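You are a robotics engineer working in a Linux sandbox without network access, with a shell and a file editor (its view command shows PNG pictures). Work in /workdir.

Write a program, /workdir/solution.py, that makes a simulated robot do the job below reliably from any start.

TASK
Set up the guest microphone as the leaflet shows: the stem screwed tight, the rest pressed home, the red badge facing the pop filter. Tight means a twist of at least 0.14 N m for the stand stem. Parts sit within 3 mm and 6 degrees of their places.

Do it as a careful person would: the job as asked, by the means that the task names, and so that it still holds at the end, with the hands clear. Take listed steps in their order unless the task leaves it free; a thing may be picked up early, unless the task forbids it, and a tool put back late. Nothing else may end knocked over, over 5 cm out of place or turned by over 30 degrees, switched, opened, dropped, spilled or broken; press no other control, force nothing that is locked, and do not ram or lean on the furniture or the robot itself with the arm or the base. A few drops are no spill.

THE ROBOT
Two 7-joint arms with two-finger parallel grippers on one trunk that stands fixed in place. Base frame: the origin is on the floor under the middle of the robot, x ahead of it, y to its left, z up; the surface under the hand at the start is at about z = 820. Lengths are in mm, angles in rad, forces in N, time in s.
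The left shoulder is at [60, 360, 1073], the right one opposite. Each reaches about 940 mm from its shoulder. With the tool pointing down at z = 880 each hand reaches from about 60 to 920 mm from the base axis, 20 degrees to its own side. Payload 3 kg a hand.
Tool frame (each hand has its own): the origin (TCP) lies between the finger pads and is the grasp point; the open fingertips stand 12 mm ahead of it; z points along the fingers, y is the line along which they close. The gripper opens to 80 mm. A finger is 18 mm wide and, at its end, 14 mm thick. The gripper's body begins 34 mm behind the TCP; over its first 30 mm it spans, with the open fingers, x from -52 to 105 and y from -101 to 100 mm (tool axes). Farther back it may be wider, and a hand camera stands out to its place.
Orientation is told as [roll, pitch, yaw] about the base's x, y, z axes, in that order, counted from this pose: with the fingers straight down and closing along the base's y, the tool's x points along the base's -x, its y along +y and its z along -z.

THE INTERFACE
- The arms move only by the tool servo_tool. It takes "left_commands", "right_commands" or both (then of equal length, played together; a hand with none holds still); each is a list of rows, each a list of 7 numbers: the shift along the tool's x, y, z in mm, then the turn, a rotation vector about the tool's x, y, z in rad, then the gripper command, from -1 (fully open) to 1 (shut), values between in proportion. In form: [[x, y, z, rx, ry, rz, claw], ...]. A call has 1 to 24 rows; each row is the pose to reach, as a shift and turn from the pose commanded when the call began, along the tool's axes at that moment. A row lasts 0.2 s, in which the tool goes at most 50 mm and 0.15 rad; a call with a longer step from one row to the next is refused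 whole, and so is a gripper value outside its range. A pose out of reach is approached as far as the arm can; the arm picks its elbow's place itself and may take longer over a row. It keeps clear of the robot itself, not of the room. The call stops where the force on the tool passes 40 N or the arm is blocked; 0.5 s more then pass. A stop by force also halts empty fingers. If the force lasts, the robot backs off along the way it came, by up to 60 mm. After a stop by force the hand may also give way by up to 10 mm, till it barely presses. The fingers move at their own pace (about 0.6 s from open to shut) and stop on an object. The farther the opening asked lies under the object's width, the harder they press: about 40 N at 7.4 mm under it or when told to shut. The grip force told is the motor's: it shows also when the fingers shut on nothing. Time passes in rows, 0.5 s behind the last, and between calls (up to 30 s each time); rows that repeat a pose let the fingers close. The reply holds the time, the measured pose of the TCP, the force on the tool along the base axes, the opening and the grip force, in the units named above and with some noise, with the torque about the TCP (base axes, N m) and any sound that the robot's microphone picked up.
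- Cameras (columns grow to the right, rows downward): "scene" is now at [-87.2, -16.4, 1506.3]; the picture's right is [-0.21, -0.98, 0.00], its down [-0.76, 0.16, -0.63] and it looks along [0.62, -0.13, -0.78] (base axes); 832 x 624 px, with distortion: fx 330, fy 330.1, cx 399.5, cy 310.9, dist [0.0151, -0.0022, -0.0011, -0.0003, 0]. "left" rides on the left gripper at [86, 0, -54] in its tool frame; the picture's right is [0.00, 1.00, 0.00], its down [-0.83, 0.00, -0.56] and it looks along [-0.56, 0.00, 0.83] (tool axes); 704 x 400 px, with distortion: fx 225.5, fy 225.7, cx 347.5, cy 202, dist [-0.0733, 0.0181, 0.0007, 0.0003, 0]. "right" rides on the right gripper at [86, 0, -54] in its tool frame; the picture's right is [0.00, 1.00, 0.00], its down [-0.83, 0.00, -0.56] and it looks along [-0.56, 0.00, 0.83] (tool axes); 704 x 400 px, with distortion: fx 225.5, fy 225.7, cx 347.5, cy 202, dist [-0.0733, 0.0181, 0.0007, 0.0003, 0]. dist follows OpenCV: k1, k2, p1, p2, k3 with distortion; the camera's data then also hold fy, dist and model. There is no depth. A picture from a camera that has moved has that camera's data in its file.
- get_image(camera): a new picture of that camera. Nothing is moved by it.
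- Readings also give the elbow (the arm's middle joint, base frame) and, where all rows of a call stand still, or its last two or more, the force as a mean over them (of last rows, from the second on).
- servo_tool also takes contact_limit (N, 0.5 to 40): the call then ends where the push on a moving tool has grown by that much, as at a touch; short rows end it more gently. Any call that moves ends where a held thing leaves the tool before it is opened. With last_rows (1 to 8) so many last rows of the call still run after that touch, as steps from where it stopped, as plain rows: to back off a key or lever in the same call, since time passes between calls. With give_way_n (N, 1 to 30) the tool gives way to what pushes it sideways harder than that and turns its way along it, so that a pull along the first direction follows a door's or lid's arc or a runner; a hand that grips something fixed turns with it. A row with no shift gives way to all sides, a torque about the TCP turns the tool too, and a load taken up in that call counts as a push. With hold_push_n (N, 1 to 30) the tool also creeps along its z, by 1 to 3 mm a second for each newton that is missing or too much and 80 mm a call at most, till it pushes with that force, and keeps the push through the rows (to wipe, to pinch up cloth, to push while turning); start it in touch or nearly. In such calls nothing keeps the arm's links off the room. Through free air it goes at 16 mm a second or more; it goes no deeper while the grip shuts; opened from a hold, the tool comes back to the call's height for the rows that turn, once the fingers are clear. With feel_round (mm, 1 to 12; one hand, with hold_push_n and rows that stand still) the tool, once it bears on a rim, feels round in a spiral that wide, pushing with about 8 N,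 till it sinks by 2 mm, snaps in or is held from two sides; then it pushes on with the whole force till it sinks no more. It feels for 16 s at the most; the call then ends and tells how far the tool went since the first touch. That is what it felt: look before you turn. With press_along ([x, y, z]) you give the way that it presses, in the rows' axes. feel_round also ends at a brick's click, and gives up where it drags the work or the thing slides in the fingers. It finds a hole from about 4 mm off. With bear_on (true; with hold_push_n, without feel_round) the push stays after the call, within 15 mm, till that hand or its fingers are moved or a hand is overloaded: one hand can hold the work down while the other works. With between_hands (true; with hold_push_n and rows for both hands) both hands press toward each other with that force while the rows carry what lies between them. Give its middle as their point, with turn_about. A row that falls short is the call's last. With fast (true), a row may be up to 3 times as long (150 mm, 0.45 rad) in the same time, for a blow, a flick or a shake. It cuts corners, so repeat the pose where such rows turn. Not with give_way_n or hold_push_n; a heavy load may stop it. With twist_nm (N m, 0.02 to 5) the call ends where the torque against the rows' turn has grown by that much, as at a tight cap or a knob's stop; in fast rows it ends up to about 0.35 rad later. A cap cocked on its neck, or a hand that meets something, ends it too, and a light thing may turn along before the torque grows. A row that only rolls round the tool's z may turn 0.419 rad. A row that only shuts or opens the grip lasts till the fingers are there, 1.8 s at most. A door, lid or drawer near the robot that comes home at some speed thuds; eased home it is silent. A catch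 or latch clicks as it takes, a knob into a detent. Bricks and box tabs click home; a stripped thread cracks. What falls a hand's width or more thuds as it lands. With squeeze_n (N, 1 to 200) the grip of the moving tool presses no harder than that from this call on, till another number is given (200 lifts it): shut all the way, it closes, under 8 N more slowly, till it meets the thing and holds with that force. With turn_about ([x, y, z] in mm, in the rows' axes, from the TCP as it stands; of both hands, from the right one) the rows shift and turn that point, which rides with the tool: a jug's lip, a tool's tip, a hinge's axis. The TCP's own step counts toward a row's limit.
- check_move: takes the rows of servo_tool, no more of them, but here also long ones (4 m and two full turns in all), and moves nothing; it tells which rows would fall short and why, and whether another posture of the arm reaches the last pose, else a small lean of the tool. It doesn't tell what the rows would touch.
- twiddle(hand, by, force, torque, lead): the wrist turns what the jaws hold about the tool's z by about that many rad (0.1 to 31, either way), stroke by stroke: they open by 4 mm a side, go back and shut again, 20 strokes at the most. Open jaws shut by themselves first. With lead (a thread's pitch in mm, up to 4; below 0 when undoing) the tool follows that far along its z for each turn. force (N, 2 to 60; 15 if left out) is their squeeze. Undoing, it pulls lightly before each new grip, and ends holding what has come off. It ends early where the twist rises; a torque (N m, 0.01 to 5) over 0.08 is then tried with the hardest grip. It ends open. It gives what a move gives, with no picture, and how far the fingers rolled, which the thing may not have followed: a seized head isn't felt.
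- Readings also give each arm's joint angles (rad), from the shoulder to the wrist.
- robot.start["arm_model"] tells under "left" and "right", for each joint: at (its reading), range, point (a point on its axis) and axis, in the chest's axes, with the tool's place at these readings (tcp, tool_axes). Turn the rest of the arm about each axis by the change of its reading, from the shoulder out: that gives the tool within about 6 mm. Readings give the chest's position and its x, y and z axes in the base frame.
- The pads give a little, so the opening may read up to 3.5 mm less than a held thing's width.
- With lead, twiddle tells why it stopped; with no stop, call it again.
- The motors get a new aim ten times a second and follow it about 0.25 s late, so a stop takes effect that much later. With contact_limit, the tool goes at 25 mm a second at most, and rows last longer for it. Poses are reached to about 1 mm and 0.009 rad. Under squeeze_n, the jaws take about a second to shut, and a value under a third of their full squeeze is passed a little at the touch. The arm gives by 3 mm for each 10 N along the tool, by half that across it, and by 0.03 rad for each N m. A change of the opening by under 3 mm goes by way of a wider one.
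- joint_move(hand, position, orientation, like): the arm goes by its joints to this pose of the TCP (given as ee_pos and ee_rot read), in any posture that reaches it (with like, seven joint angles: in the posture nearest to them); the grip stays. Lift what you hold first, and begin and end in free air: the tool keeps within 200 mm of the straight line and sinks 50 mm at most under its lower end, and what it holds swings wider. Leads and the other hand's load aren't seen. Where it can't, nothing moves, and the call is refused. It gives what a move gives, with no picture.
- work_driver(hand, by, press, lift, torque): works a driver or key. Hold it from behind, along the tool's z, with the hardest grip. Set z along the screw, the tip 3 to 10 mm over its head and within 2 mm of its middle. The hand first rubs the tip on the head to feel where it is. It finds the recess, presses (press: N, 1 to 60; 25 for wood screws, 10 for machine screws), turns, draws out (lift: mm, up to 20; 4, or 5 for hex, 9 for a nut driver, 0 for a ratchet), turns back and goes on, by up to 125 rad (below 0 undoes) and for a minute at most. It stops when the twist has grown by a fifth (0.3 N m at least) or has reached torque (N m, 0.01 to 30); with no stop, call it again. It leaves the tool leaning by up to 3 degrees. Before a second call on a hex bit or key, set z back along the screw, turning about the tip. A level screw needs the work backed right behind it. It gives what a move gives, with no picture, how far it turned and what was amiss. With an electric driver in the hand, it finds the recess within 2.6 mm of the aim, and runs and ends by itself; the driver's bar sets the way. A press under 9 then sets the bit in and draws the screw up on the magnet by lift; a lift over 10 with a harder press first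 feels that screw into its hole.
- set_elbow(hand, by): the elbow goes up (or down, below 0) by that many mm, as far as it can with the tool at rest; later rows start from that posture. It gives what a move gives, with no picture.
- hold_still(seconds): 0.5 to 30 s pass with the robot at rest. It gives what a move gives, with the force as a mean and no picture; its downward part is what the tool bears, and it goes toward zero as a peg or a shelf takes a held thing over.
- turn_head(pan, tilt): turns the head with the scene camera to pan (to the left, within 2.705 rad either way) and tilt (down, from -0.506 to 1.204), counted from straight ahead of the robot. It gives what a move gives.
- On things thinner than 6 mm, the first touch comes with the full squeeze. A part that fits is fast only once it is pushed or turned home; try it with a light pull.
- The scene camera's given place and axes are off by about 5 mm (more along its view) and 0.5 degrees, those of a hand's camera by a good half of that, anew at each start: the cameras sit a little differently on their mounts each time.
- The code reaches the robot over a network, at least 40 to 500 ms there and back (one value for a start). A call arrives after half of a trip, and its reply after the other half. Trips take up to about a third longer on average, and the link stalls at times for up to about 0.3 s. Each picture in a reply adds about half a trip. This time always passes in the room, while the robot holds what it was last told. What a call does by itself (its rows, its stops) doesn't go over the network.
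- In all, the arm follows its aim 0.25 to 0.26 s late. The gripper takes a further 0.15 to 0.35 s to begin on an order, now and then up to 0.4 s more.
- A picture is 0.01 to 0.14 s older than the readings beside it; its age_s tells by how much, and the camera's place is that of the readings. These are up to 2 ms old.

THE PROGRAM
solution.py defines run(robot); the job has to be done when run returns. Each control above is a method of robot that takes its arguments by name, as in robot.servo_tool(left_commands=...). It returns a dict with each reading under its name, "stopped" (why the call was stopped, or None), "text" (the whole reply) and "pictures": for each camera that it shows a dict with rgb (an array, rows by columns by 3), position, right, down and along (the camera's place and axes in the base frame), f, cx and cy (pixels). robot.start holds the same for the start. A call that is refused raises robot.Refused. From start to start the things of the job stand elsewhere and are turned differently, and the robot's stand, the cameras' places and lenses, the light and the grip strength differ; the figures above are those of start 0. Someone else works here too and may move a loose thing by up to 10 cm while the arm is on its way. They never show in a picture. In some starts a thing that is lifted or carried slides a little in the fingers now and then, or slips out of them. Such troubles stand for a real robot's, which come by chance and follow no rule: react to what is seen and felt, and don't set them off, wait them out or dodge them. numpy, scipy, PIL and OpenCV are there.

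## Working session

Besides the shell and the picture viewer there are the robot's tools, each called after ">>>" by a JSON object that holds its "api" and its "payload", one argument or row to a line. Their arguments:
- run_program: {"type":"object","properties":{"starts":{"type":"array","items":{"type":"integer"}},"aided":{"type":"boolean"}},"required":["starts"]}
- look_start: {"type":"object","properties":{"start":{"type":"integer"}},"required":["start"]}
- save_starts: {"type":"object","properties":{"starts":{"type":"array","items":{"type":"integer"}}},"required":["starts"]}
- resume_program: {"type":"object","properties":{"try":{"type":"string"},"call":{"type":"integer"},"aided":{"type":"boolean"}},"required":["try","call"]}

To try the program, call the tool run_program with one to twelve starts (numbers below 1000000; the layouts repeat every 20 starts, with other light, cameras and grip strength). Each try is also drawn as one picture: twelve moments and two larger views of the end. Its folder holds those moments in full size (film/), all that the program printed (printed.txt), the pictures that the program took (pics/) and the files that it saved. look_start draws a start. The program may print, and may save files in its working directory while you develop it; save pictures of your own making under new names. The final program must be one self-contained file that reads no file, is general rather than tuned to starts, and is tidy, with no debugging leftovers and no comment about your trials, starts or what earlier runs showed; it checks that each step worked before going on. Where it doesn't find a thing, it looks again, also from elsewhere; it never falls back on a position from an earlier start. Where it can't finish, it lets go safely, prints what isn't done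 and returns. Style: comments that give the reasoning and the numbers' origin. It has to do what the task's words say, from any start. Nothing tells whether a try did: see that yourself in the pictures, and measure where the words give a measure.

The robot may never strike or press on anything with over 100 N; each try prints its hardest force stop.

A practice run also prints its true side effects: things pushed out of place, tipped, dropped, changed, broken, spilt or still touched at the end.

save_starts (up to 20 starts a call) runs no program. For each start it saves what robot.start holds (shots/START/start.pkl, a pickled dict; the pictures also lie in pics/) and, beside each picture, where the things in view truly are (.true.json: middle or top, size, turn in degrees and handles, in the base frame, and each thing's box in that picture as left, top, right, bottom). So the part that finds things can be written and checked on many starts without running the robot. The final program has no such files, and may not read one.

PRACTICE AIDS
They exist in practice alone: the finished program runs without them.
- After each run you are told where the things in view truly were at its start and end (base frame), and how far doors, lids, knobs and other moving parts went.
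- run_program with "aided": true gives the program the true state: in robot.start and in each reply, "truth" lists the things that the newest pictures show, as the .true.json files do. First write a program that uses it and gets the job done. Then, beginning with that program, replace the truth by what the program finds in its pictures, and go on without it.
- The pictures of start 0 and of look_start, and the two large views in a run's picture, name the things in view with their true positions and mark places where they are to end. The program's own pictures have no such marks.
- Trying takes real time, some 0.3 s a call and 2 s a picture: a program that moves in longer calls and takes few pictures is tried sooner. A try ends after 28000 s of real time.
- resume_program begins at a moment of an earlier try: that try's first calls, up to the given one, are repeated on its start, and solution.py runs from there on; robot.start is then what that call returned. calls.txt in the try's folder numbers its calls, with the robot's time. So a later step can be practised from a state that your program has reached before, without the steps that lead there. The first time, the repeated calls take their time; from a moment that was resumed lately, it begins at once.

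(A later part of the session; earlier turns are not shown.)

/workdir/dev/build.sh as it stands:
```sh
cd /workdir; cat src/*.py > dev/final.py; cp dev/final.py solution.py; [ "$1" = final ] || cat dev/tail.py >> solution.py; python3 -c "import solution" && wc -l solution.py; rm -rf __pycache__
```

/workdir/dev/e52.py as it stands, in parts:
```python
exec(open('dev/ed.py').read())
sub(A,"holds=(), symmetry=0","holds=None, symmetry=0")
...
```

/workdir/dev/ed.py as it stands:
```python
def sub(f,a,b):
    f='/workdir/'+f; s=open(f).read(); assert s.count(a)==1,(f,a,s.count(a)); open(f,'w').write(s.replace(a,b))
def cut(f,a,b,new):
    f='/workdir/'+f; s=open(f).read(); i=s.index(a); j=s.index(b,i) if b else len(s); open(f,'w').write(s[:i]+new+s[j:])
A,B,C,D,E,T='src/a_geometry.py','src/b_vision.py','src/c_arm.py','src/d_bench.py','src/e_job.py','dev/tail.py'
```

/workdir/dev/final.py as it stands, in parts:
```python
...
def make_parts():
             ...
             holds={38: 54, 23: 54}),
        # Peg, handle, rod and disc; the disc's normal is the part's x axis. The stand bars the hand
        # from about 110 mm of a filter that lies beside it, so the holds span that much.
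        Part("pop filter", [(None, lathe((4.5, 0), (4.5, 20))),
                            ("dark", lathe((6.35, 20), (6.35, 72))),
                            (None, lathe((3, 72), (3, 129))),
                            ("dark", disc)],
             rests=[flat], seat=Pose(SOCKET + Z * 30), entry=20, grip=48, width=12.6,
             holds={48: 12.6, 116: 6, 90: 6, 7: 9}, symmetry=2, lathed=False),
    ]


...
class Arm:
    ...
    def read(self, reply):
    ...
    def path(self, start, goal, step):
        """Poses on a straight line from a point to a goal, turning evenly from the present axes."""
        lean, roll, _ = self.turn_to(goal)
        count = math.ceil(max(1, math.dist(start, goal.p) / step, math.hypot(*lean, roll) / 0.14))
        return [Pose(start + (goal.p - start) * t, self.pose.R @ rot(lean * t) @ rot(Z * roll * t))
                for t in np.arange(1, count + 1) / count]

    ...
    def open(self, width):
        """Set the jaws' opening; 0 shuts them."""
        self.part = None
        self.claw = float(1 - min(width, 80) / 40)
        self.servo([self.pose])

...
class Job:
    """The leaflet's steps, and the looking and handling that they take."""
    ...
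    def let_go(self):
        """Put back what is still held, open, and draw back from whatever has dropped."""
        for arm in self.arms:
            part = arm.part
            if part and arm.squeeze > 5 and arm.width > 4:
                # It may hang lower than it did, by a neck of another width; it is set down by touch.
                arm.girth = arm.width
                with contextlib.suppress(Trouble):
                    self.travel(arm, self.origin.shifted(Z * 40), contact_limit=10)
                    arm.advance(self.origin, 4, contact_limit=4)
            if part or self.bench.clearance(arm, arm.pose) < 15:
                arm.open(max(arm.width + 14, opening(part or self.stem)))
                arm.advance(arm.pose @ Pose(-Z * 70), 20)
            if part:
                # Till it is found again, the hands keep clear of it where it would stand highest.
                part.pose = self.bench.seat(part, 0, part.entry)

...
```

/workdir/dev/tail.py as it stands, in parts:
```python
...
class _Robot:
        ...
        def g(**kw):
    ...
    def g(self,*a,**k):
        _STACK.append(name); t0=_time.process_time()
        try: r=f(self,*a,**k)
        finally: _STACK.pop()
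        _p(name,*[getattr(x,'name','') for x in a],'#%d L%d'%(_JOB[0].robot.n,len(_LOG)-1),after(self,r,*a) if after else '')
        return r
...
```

>>> {"api": "resume_program", "payload": {
  "try": "051_start238",
  "call": 272,
  "aided": true
}}

```text
start 238: the program ran to its end; ended at 950 s after 177 calls; force stops 0; side effects: none; picture: runs/052_start238/film.png
truly, at the start (base frame, mm): guest microphone middle [624.0, -352.0, 884.0], turned 119.0 degrees; stand stem middle [465.0, 20.0, 855.0], turned -86.0 degrees; shock mount middle [631.0, 9.0, 845.0], turned -180.0 degrees; foam hood middle [532.0, -241.0, 851.0], turned 104.0 degrees; pop filter middle [553.0, 108.0, 827.0], turned -83.0 degrees; water jug middle [730.0, 280.0, 925.0], turned -90.0 degrees; teaspoon middle [520.0, 270.0, 827.0], turned -5.0 degrees; tumbler middle [800.0, 150.0, 1368.0], turned -90.0 degrees; microphone foot middle [570.0, -115.0, 845.0], turned -90.0 degrees; mug middle [530.0, 370.0, 867.0], turned 180.0 degrees; tumbler middle [800.0, 50.0, 1368.0], turned -90.0 degrees; leaflet middle [797.0, -159.0, 953.0], turned -88.0 degrees; mug middle [830.0, 320.0, 1369.0], turned 140.0 degrees; spray bottle trigger middle [322.0, -595.0, 1045.0], turned to -0.0 degrees (shut 0.0, open 20.0); succulent middle [810.0, -180.0, 1374.0], turned -90.0 degrees; kettle base plug middle [908.0, 430.0, 980.0], turned -90.0 degrees
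truly, at the end (base frame, mm): guest microphone middle [569.0, -115.0, 988.0], turned -89.0 degrees; stand stem middle [569.0, -115.0, 882.0], turned -47.0 degrees; shock mount middle [569.0, -115.0, 929.0], turned -154.0 degrees; foam hood middle [569.0, -115.0, 1034.0], turned 88.0 degrees; pop filter middle [513.0, -115.0, 954.0], turned -90.0 degrees; spray bottle trigger middle [322.0, -595.0, 1045.0], turned to -0.0 degrees (shut 0.0, open 20.0); mug middle [530.0, 370.0, 867.0], turned 180.0 degrees; spray bottle middle [285.0, -595.0, 955.0], turned -180.0 degrees; mug middle [415.0, -610.0, 867.0], turned 110.0 degrees; teaspoon middle [520.0, 270.0, 827.0], turned -5.0 degrees; water jug middle [730.0, 280.0, 925.0], turned -90.0 degrees; tumbler middle [280.0, -685.0, 866.0], turned -90.0 degrees; kettle switch middle [663.0, 563.0, 858.0], turned to 0.0 degrees (shut 0.0, open 14.0); microphone foot middle [569.0, -115.0, 845.0], turned -90.0 degrees
truly, parts that move: spray bottle trigger turns from 0 (shut) to 20 (open) degrees: -0 at the start, -0 to -0 on the way, -0 at the end; kettle switch turns from 0 (shut) to 14 (open) degrees: 0 at the start, 0 to 0 on the way, 0 at the end; cards drawer slides from 0 (shut) to 300 (open) mm: 0 at the start, 0 to 0 on the way, 0 at the end; cleaning drawer slides from 0 (shut) to 300 (open) mm: 0 at the start, 0 to 0 on the way, 0 at the end; stationery drawer slides from 0 (shut) to 300 (open) mm: 0 at the start, 0 to 0 on the way, 0 at the end; on air switch turns from 0 (shut) to 24 (open) degrees: -0 at the start, -0 to -0 on the way, -0 at the end
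The microphone is set up.
```

```bash
cd /workdir && cut -c1-230 runs/052_start238/trace.txt
```

```text
 629.5   #13 set_elb l by=300 [377.9, 381.0, 1138.4] y-0 w 80.0 | left hand out of reach, approached as far as the arm can: row 1
 638.9  survey  #19 L5 edges -152 132 cams [ 89.1  -2.6 -57.5] [ 88.3   3.3 -56.7]
          foot at [ 569.4 -115.3  845.1] tilt 0.0 spin -180.0 T[569 -115 845] y-90 t0
          pop filter at [554.3  17.1 826.8] tilt 90.0 spin -63.6 T[556 16 827] y-57 t90
 656.7   track pop filter  #23 L6 pop filter at [556.3  18.1 826.9] tilt 90.0 spin 37.2 T[556 16 827] y-57 t90 sup 0.60 pres 0.95
 662.5   track pop filter  #27 L7 pop filter at [556.8  18.  827.5] tilt 90.0 spin 33.2 T[556 16 827] y-57 t90 sup 0.66 pres 0.65
 665.7  pick pop filter #29 L7 MAKESHIFT left yaw -146 pitch 10 w 4.7 g 28 clear 22
 678.5   #34 servo_t l contact=3 [503.0, 44.5, 835.5] y-3 w 4.7 | stopped in row 8 (left hand): touch
 681.2  put_down left #36 L7 [494.5  44.7 885.2]
 710.8  survey  #52 L13 edges -153 131 cams [ 89.1  -2.6 -57.5] [ 88.3   3.3 -56.7]
          foot at [ 569.7 -115.4  844.9] tilt 0.0 spin 179.8 T[569 -115 845] y-90 t0
          pop filter at [516.2  44.5 827.1] tilt 89.9 spin 112.4 T[519 44 827] y87 t90
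 724.7   track pop filter  #56 L14 pop filter at [516.6  41.7 827.1] tilt 89.9 spin 112.5 T[519 44 827] y87 t90 sup 0.70 pres 1.00
 731.6   track pop filter  #61 L15 pop filter at [516.7  41.8 827. ] tilt 89.9 spin 112.6 T[519 44 827] y87 t90 sup 0.75 pres 1.00
 736.7  pick pop filter #65 L15 True left yaw -2 pitch -0 w 12.8 g 28 clear 23
 737.8   measure_held left #67 L16 off [-103.7 -152.1    2.2] tilt 90.0 spin -95.8 in hand [ 0.4 -1.2  7.6] pop filter at [514.2  40.2 852.1] tilt 90.0 spin 87.1 T[516 42 852] y87 t90 sup 0.73
 747.5    #70 joint_m l positio=[498.6, 74.6, 1000.2] orienta=[0.0, -0.0020000000000000018, 3.135] like=[0.978, 0.014, -0.4, 2.246, -0.007, 0.881, -2.567] [498.7, 74.6, 1000.2] y180 w 12.8 | 
 747.5   roll_upper_arm  #70 L16 [ 498.7   74.6 1000.2] [ 0.2  0.   0.4  2.2 -0.   0.9 -2.6]
 754.7   #73 set_elb l by=300 [506.4, -112.5, 948.2] y62 w 12.8 | left hand out of reach, approached as far as the arm can: row 1
 758.5  carry left #74 L16 
 758.5  measure_held left #76 L18 off [ 0.1 -3.6 50.4] tilt 0.5 spin 179.4 in hand [ 0.1 -1.3  7.6] pop filter at [ 514.3 -110.9 1004.4] tilt 0.5 spin -0.9 T[515 -113 1003] y-90 t0 sup 0.80
 764.1  measure_held left #81 L20 off [ 1.9  0.5 26.4] tilt 0.7 spin 179.9 in hand [ 0.4 -1.1  6.3] pop filter at [ 513.2 -115.6  980.4] tilt 0.7 spin -0.3 T[514 -118 978] y-89 t1 sup 0.75
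 769.1  measure_held left #86 L22 off [-0.7  0.5 26.4] tilt 0.5 spin 179.7 in hand [ 0.4 -1.2  7.1] pop filter at [ 513.6 -116.1  980.4] tilt 0.5 spin -0.6 T[514 -118 978] y-90 t1 sup 0.74
 775.7    #90 servo_t l contact=4 [507.3, -116.3, 919.2] y44 w 12.8 | stopped in row 4 (left hand): touch
 775.7   lower left #90 L22 off [-1.1 -0.4 21.9] tilt 0.5 spin -179.8 T[515 -117 974] y-89 t1
 778.9   measure_held left #93 L24 off [ 0.1  0.1 17.9] tilt 0.4 spin -179.8 in hand [-3.4 -1.2  6. ] pop filter at [ 513.1 -115.8  971.8] tilt 0.4 spin -0.1 T[514 -118 974] y-89 t2 sup 0.78
 791.1   #94 servo_t l hold_pu=10 feel_ro=4 [505.1, -115.0, 898.2] y-12 w 12.9 | the left tool went since the first touch: [-2.5, 2.1, -20.6] heard: snap stopped in row 3 (left hand): it sank and bears again, or is held from two s
 791.1  press_home left #94 L24 True off [ 2.6 -0.5 -3. ] tilt 0.9 spin 178.8 T[513 -115 954] y-82 t0
 811.7  inspect pop filter #104 L26 False off [-0.   0.   0.5] tilt 0.0 spin -171.3 T[513 -115 954] y-82 t0 foot T[569 -115 845] y-90 t0
 848.6  survey  #123 L32 edges -153 131 cams [ 89.1  -2.6 -57.5] [ 88.3   3.3 -56.7]
          foot at [ 569.6 -115.4  845.1] tilt 0.0 spin 178.8 T[569 -115 845] y-90 t0
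          pop filter at [ 513.6 -114.3  954.5] tilt 0.0 spin -173.6 T[513 -115 954] y-82 t0
 868.5    #128 joint_m l positio=[500.8, 73.9, 1000.7] orienta=[0.0, 0.004000000000000226, -3.0299999999999994] like=[0.978, 0.019, -0.4, 2.239, -0.009, 0.881, -2.447] [501.0, 73.9, 1000.6] y-173 w 34.6 | 
 868.5   roll_upper_arm  #128 L32 [ 501.    73.9 1000.6] [ 0.3  0.   0.2  2.2 -0.   0.9 -2.4]
 873.8   track pop filter  #131 L33 pop filter at [ 513.6 -114.3  954.5] tilt 0.0 spin -173.6 T[513 -115 954] y-82 t0 sup 0.26 pres 0.98
 880.0   track pop filter  #136 L34 pop filter at [ 513.6 -114.3  954.5] tilt 0.0 spin -173.6 T[513 -115 954] y-82 t0 sup 0.36 pres 1.00
 884.1  pick pop filter #139 L34 True left yaw 152 pitch 0 w 13.0 g 28 clear 17
 885.3   #140 servo_t l  [505.9, -115.8, 941.6] y155 w 13.0 | heard: pop
 885.3   measure_held left #142 L36 off [ 0.  -0.  43.5] tilt 2.4 spin 7.0 in hand [-0.1 -1.2  9.8] pop filter at [ 517.7 -112.8  997.4] tilt 2.4 spin -174.2 T[513 -115 997] y-82 t0 sup 0.68
 893.1  carry left #145 L36 
 893.1  measure_held left #147 L38 off [ 1.3  1.5 52.2] tilt 2.5 spin 1.1 in hand [ 1.5 -1.3  6.7] pop filter at [ 508.  -114.6 1006.1] tilt 2.5 spin 179.9 T[509 -116 1004] y-89 t2 sup 0.76
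 898.9  measure_held left #152 L40 off [ 2.3  0.  24.6] tilt 0.6 spin -0.3 in hand [-0.3 -1.3  4.6] pop filter at [ 512.4 -114.   978.7] tilt 0.6 spin 178.5 T[515 -116 978] y-91 t1 sup 0.79
 903.9  measure_held left #157 L42 off [-0.   0.7 27.9] tilt 0.2 spin 0.4 in hand [ 1.7 -1.2  5.5] pop filter at [ 513.4 -114.8  982. ] tilt 0.2 spin 179.2 T[515 -117 980] y-90 t1 sup 0.72
 910.4    #161 servo_t l contact=4 [507.5, -115.5, 918.3] y68 w 13.0 | stopped in row 3 (left hand): touch
 910.4   lower left #161 L42 off [ 0.4  0.4 22. ] tilt 0.2 spin -0.1 T[515 -116 974] y-91 t1
 913.7   measure_held left #164 L44 off [ 1.7 -0.3 19.8] tilt 0.5 spin -0.3 in hand [-0.3 -1.4  4.5] pop filter at [ 512.9 -113.8  973.9] tilt 0.5 spin 178.5 T[515 -116 974] y-91 t1 sup 0.79
 921.7   #165 servo_t l hold_pu=10 feel_ro=4 [505.2, -114.4, 898.1] y79 w 13.0 | the left tool went since the first touch: [-2.9, 0.6, -20.1] heard: snap stopped in row 3 (left hand): it sank and bears again, or is held from two s
 921.7  press_home left #165 L44 True off [ 4.5 -0.9 -0.3] tilt 0.6 spin -0.2 T[513 -115 954] y-90 t0
 943.9  inspect pop filter #175 L46 True off [-0.   0.   0.8] tilt 0.0 spin 1.0 T[513 -115 954] y-90 t0 foot T[569 -115 845] y-90 t0
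 949.4  #177 set_elb r by=300 [380.9, -377.5, 1139.8] y0 w 79.5 | right hand out of reach, approached as far as the arm can: row 1
```

```bash
cd /workdir && cat > dev/e53.py <<'E'
exec(open('dev/ed.py').read())
sub(A,"holds={48: 12.6, 116: 6, 90: 6, 7: 9}","holds={48: 12.6, 116: 5, 90: 5, 7: 9}")
sub(E,"arm.squeeze > 5 and arm.width > 4:","arm.squeeze > 5 and arm.width > 2:")
open('dev/tail.py','a').write('''
# force a sequence of makeshift holds on the filter
if _os.path.exists('/workdir/dev/holds.txt'):
    _HS=[float(x) for x in open('/workdir/dev/holds.txt').read().split(',')]; _pg3=Job.proper_grasps; _mg3=Job.makeshift_grasps; _pd3=Job.put_down
    Job.proper_grasps=lambda self,p:[] if _HS and p is self.filter else _pg3(self,p)
    Job.makeshift_grasps=lambda self,p:[g for g in _mg3(self,p) if not _HS or p is not self.filter or abs(g.p[2]-_HS[0])<5]
    def _pd4(self,arm,**k):
        f=arm.part is self.filter; _pd3(self,arm,**k)
        if f and _HS: _HS.pop(0)
    Job.put_down=_pd4
''')
E
python dev/e53.py && echo "116,7,90,7" > dev/holds.txt && sh dev/build.sh
```

```text
1601 solution.py
```

>>> {"api": "resume_program", "payload": {
  "try": "051_start238",
  "call": 272,
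  "aided": true
}}

```text
start 238: the program ran to its end; ended at 1006 s after 204 calls; force stops 0; side effects: none; picture: runs/053_start238/film.png
truly, at the start (base frame, mm): guest microphone middle [624.0, -352.0, 884.0], turned 119.0 degrees; stand stem middle [465.0, 20.0, 855.0], turned -86.0 degrees; shock mount middle [631.0, 9.0, 845.0], turned -180.0 degrees; foam hood middle [532.0, -241.0, 851.0], turned 104.0 degrees; pop filter middle [553.0, 108.0, 827.0], turned -83.0 degrees; water jug middle [730.0, 280.0, 925.0], turned -90.0 degrees; teaspoon middle [520.0, 270.0, 827.0], turned -5.0 degrees; tumbler middle [800.0, 150.0, 1368.0], turned -90.0 degrees; microphone foot middle [570.0, -115.0, 845.0], turned -90.0 degrees; mug middle [530.0, 370.0, 867.0], turned 180.0 degrees; tumbler middle [800.0, 50.0, 1368.0], turned -90.0 degrees; leaflet middle [797.0, -159.0, 953.0], turned -88.0 degrees; mug middle [830.0, 320.0, 1369.0], turned 140.0 degrees; spray bottle trigger middle [322.0, -595.0, 1045.0], turned to -0.0 degrees (shut 0.0, open 20.0); succulent middle [810.0, -180.0, 1374.0], turned -90.0 degrees; kettle base plug middle [908.0, 430.0, 980.0], turned -90.0 degrees
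truly, at the end (base frame, mm): guest microphone middle [569.0, -115.0, 988.0], turned -88.0 degrees; stand stem middle [569.0, -115.0, 882.0], turned -46.0 degrees; shock mount middle [569.0, -115.0, 929.0], turned -154.0 degrees; foam hood middle [569.0, -115.0, 1034.0], turned 88.0 degrees; pop filter middle [513.0, -115.0, 954.0], turned -91.0 degrees; spray bottle trigger middle [322.0, -595.0, 1045.0], turned to -0.0 degrees (shut 0.0, open 20.0); mug middle [530.0, 370.0, 867.0], turned 180.0 degrees; spray bottle middle [285.0, -595.0, 955.0], turned -180.0 degrees; teaspoon middle [520.0, 270.0, 827.0], turned -5.0 degrees; mug middle [415.0, -610.0, 867.0], turned 110.0 degrees; water jug middle [730.0, 280.0, 925.0], turned -90.0 degrees; tumbler middle [280.0, -685.0, 866.0], turned -90.0 degrees; kettle switch middle [663.0, 563.0, 858.0], turned to 0.0 degrees (shut 0.0, open 14.0); microphone foot middle [569.0, -115.0, 845.0], turned -90.0 degrees
truly, parts that move: spray bottle trigger turns from 0 (shut) to 20 (open) degrees: -0 at the start, -0 to -0 on the way, -0 at the end; kettle switch turns from 0 (shut) to 14 (open) degrees: 0 at the start, 0 to 0 on the way, 0 at the end; cards drawer slides from 0 (shut) to 300 (open) mm: 0 at the start, 0 to 0 on the way, 0 at the end; on air switch turns from 0 (shut) to 24 (open) degrees: -0 at the start, -0 to -0 on the way, -0 at the end; cleaning drawer slides from 0 (shut) to 300 (open) mm: 0 at the start, 0 to 0 on the way, 0 at the end
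The microphone is set up.
```

```bash
cd /workdir && grep -v "foot at\|survey" runs/053_start238/trace.txt | cut -c1-200
```

```text
 628.1   #13 set_elb l by=300 [375.5, 381.6, 1138.7] y0 w 80.0 | left hand out of reach, approached as far as the arm can: row 1
          pop filter at [555.5  17.  826.8] tilt 90.0 spin -138.8 T[556 16 827] y-57 t90
 661.1   track pop filter  #23 L6 pop filter at [557.9  16.8 826.9] tilt 90.0 spin 29.2 T[556 16 827] y-57 t90 sup 0.60 pres 0.94
 667.8   track pop filter  #28 L7 pop filter at [557.8  17.  827.1] tilt 90.0 spin 72.8 T[556 16 827] y-57 t90 sup 0.71 pres 0.68
 672.9  pick pop filter #32 L7 MAKESHIFT left yaw -147 pitch 10 w 4.8 g 28 clear 21
 685.7   #37 servo_t l contact=3 [503.0, 46.0, 833.7] y-4 w 4.8 | stopped in row 9 (left hand): touch
 688.4  put_down left #39 L7 [493.9  46.  881.5]
          pop filter at [514.7  46.8 826.3] tilt 90.1 spin -50.4 T[516 45 827] y87 t90
 730.1   track pop filter  #59 L14 pop filter at [512.4  46.7 826.3] tilt 90.1 spin -51.0 T[516 45 827] y87 t90 sup 0.65 pres 1.00
 738.0   #63 servo_t l contact=5 [607.7, 38.4, 833.6] y-4 w 34.2 | stopped in row 15 (left hand): touch
 738.0   track pop filter  #64 L15 pop filter at [516.2  46.  826.2] tilt 90.1 spin -51.2 T[516 45 827] y87 t90 sup 0.79 pres 1.00
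 742.2  pick pop filter #67 L15 MAKESHIFT left yaw -4 pitch 10 w 6.8 g 28 clear 26
 748.5   #70 servo_t l contact=3 [607.9, 38.9, 834.2] y-5 w 6.9 | stopped in row 9 (left hand): touch
 752.0  put_down left #72 L15 [597.   42.1 901.6]
          pop filter at [519.5  48.  826.1] tilt 90.1 spin -52.4 T[515 47 827] y85 t90
 798.2   track pop filter  #92 L22 pop filter at [513.   47.8 826.3] tilt 90.1 spin -53.8 T[515 47 827] y85 t90 sup 0.74 pres 1.00
 805.2   track pop filter  #97 L23 pop filter at [512.9  48.  826.6] tilt 90.1 spin -56.2 T[515 47 827] y85 t90 sup 0.69 pres 0.97
 810.6  pick pop filter #101 L23 MAKESHIFT left yaw -5 pitch 10 w 4.8 g 28 clear 30
 816.5   #104 servo_t l contact=3 [528.1, 43.3, 833.4] y-5 w 4.8 | stopped in row 9 (left hand): touch
 819.1  put_down left #106 L23 [519.   46.2 887.6]
          pop filter at [515.9  45.4 826.2] tilt 90.1 spin -58.1 T[517 44 827] y85 t90
 864.2   track pop filter  #126 L30 pop filter at [516.9  44.6 826.2] tilt 90.1 spin -58.6 T[517 44 827] y85 t90 sup 0.61 pres 1.00
 871.8   track pop filter  #131 L31 pop filter at [517.2  44.6 826.2] tilt 90.1 spin -58.8 T[517 44 827] y85 t90 sup 0.77 pres 1.00
 877.0  pick pop filter #135 L31 MAKESHIFT left yaw -5 pitch 10 w 6.9 g 27 clear 25
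 883.3   #138 servo_t l contact=3 [612.3, 35.9, 833.7] y-5 w 6.8 | stopped in row 9 (left hand): touch
 886.1  put_down left #140 L31 [599.4  36.5 900.4]
          pop filter at [515.8  45.8 826.2] tilt 90.0 spin -5.9 T[517 45 827] y85 t90
 927.5   track pop filter  #160 L38 pop filter at [514.6  44.9 826.2] tilt 90.0 spin -5.7 T[517 45 827] y85 t90 sup 0.76 pres 1.00
 932.7   track pop filter  #164 L39 pop filter at [514.4  45.2 826.2] tilt 90.0 spin -6.2 T[517 45 827] y85 t90 sup 0.74 pres 1.00
 938.2  pick pop filter #168 L39 True left yaw -5 pitch -0 w 12.8 g 28 clear 25
 939.2   measure_held left #170 L40 off [-106.6 -152.5    2.7] tilt 90.2 spin 178.1 in hand [-0.2  0.7  7.3] pop filter at [515.8  45.6 852.4] tilt 90.2 spin -1.5 T[518 45 852] y85 t90 sup 0.74
 950.5    #173 joint_m l positio=[499.1, 76.2, 999.4] orienta=[-0.0020000000000000018, -0.0019999999999997797, -3.138] like=[0.978, 0.033, -0.4, 2.248, -0.04, 0.881, -2.534] [499.2, 76.6, 999.6] y-180
 950.5   roll_upper_arm  #173 L40 [499.2  76.6 999.6] [ 0.7  0.  -0.1  2.2 -0.   0.9 -2.6]
 959.3  carry left #176 L40 
 959.3  measure_held left #178 L42 off [-3.7 -2.  46.5] tilt 0.5 spin -179.1 in hand [-2.8  0.6  7.8] pop filter at [ 515.7 -113.6 1000.6] tilt 0.5 spin 0.9 T[516 -113 1001] y-89 t0 sup 0.82
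 964.8  measure_held left #183 L44 off [ 2.5  1.1 25.4] tilt 0.6 spin -179.7 in hand [-3.   0.6  6.6] pop filter at [ 511.3 -115.9  979.4] tilt 0.6 spin 0.3 T[512 -115 980] y-90 t1 sup 0.82
 969.8  measure_held left #188 L46 off [-0.6 -0.5 27.2] tilt 0.2 spin 179.8 in hand [-2.2  0.5  6.8] pop filter at [ 513.2 -115.3  981.2] tilt 0.2 spin -0.2 T[514 -115 981] y-90 t0 sup 0.83
 976.5    #192 servo_t l contact=4 [507.8, -116.2, 920.4] y23 w 12.8 | stopped in row 4 (left hand): touch
 976.5   lower left #192 L46 off [-1.7  1.  20.2] tilt 0.2 spin 179.9 T[515 -116 974] y-90 t0
 979.7   #193 servo_t l hold_pu=10 [506.3, -115.0, 900.5] y2 w 12.8 | heard: snap
 979.7  press_home left #193 L46 True off [-0.4 -0.1  0.3] tilt 0.3 spin 179.9 T[513 -115 954] y-91 t0
1001.4  inspect pop filter #203 L48 True off [ 0. -0.  0.] tilt 0.0 spin 179.7 T[513 -115 954] y-91 t0 foot T[569 -115 845] y-90 t0
```

```bash
cd /workdir && rm -f dev/home.txt dev/holds.txt && sed -i 's/90: 5, 7: 9}/90: 5, 7: 8}/' src/a_geometry.py && sh dev/build.sh final && awk 'length>110' solution.py | wc -l && diff dev/solution_050.py solution.py; ls dev/*.txt; mkdir -p dev/src_054 && cp src/*.py dev/src_054/ && cp solution.py dev/solution_054.py && md5sum solution.py
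```

```text
1465 solution.py
0
134c134
<                  holds=(), symmetry=0, lathed=True):
---
>                  holds=None, symmetry=0, lathed=True):
142c142
<         self.holds = holds or [grip]    # heights of that width at which it is held to stand it up
---
>         self.holds = holds or {grip: width}     # heights, with their widths, for just moving it
197c197
<              rests=[0, flat], seat=Pose(Z * 26), entry=10, grip=38, width=24.5, holds=[42]),
---
>              rests=[0, flat], seat=Pose(Z * 26), entry=10, grip=38, width=24.5, holds={42: 24.5}),
208c208
<              holds=[100, 50], symmetry=1),
---
>              holds={100: 36, 50: 36}, symmetry=1),
211,212c211,213
<              holds=[38, 23]),
<         # Peg, handle, rod and disc; the disc's normal is the part's x axis.
---
>              holds={38: 54, 23: 54}),
>         # Peg, handle, rod and disc; the disc's normal is the part's x axis. The stand bars the hand
>         # from about 110 mm of a filter that lies beside it, so the holds span that much.
218c219
<              symmetry=2, lathed=False),
---
>              holds={48: 12.6, 116: 5, 90: 5, 7: 8}, symmetry=2, lathed=False),
714,715c715,717
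<         self.part, self.girth = part, part.width
<         self.grasp = grasp.shifted(-Y * grasp(Z * part.grip)[1])
---
>         height = min(part.holds, key=lambda height: np.linalg.norm(grasp(Z * height)))
>         self.part, self.girth = part, part.holds[height]
>         self.grasp = grasp.shifted(-Y * grasp(Z * height)[1])
1102,1104c1104,1108
<             # Across the handle, camera toward the disc; 8 mm short, so that the tips clear the table.
<             return [Pose(R=rot(Z * spin)) @ Pose((-8, 0, part.grip), ACROSS)
<                     for spin in np.radians(range(0, 360, 10)) if part.misspin(spin) < 0.4]
---
>             # Across the handle, camera toward the disc; 8 mm short and with the jaws level, so that
>             # both tips clear the table.
>             grasps = [Pose(R=rot(Z * spin)) @ Pose((-8, 0, part.grip), ACROSS)
>                       for spin in np.radians(range(0, 360, 10)) if part.misspin(spin) < 0.4]
>             return [grasp for grasp in grasps if abs((part.pose @ grasp).R[2, 1]) < 0.1]
1122,1123c1126,1127
<                 if short < 9:
<                     yield grasp @ Pose(-Z * short)
---
>                 if short < (9 if part.lathed else 11):      # the thin filter leaves no reserve
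>                     yield grasp @ Pose(-Z * min(short, 8))
1420c1424
<             if part and arm.squeeze > 5 and arm.width > 4:
---
>             if part and arm.squeeze > 5 and arm.width > 2:
dev/drop_off.txt
f3704ca150ce959c96692e499ea18742  solution.py
```

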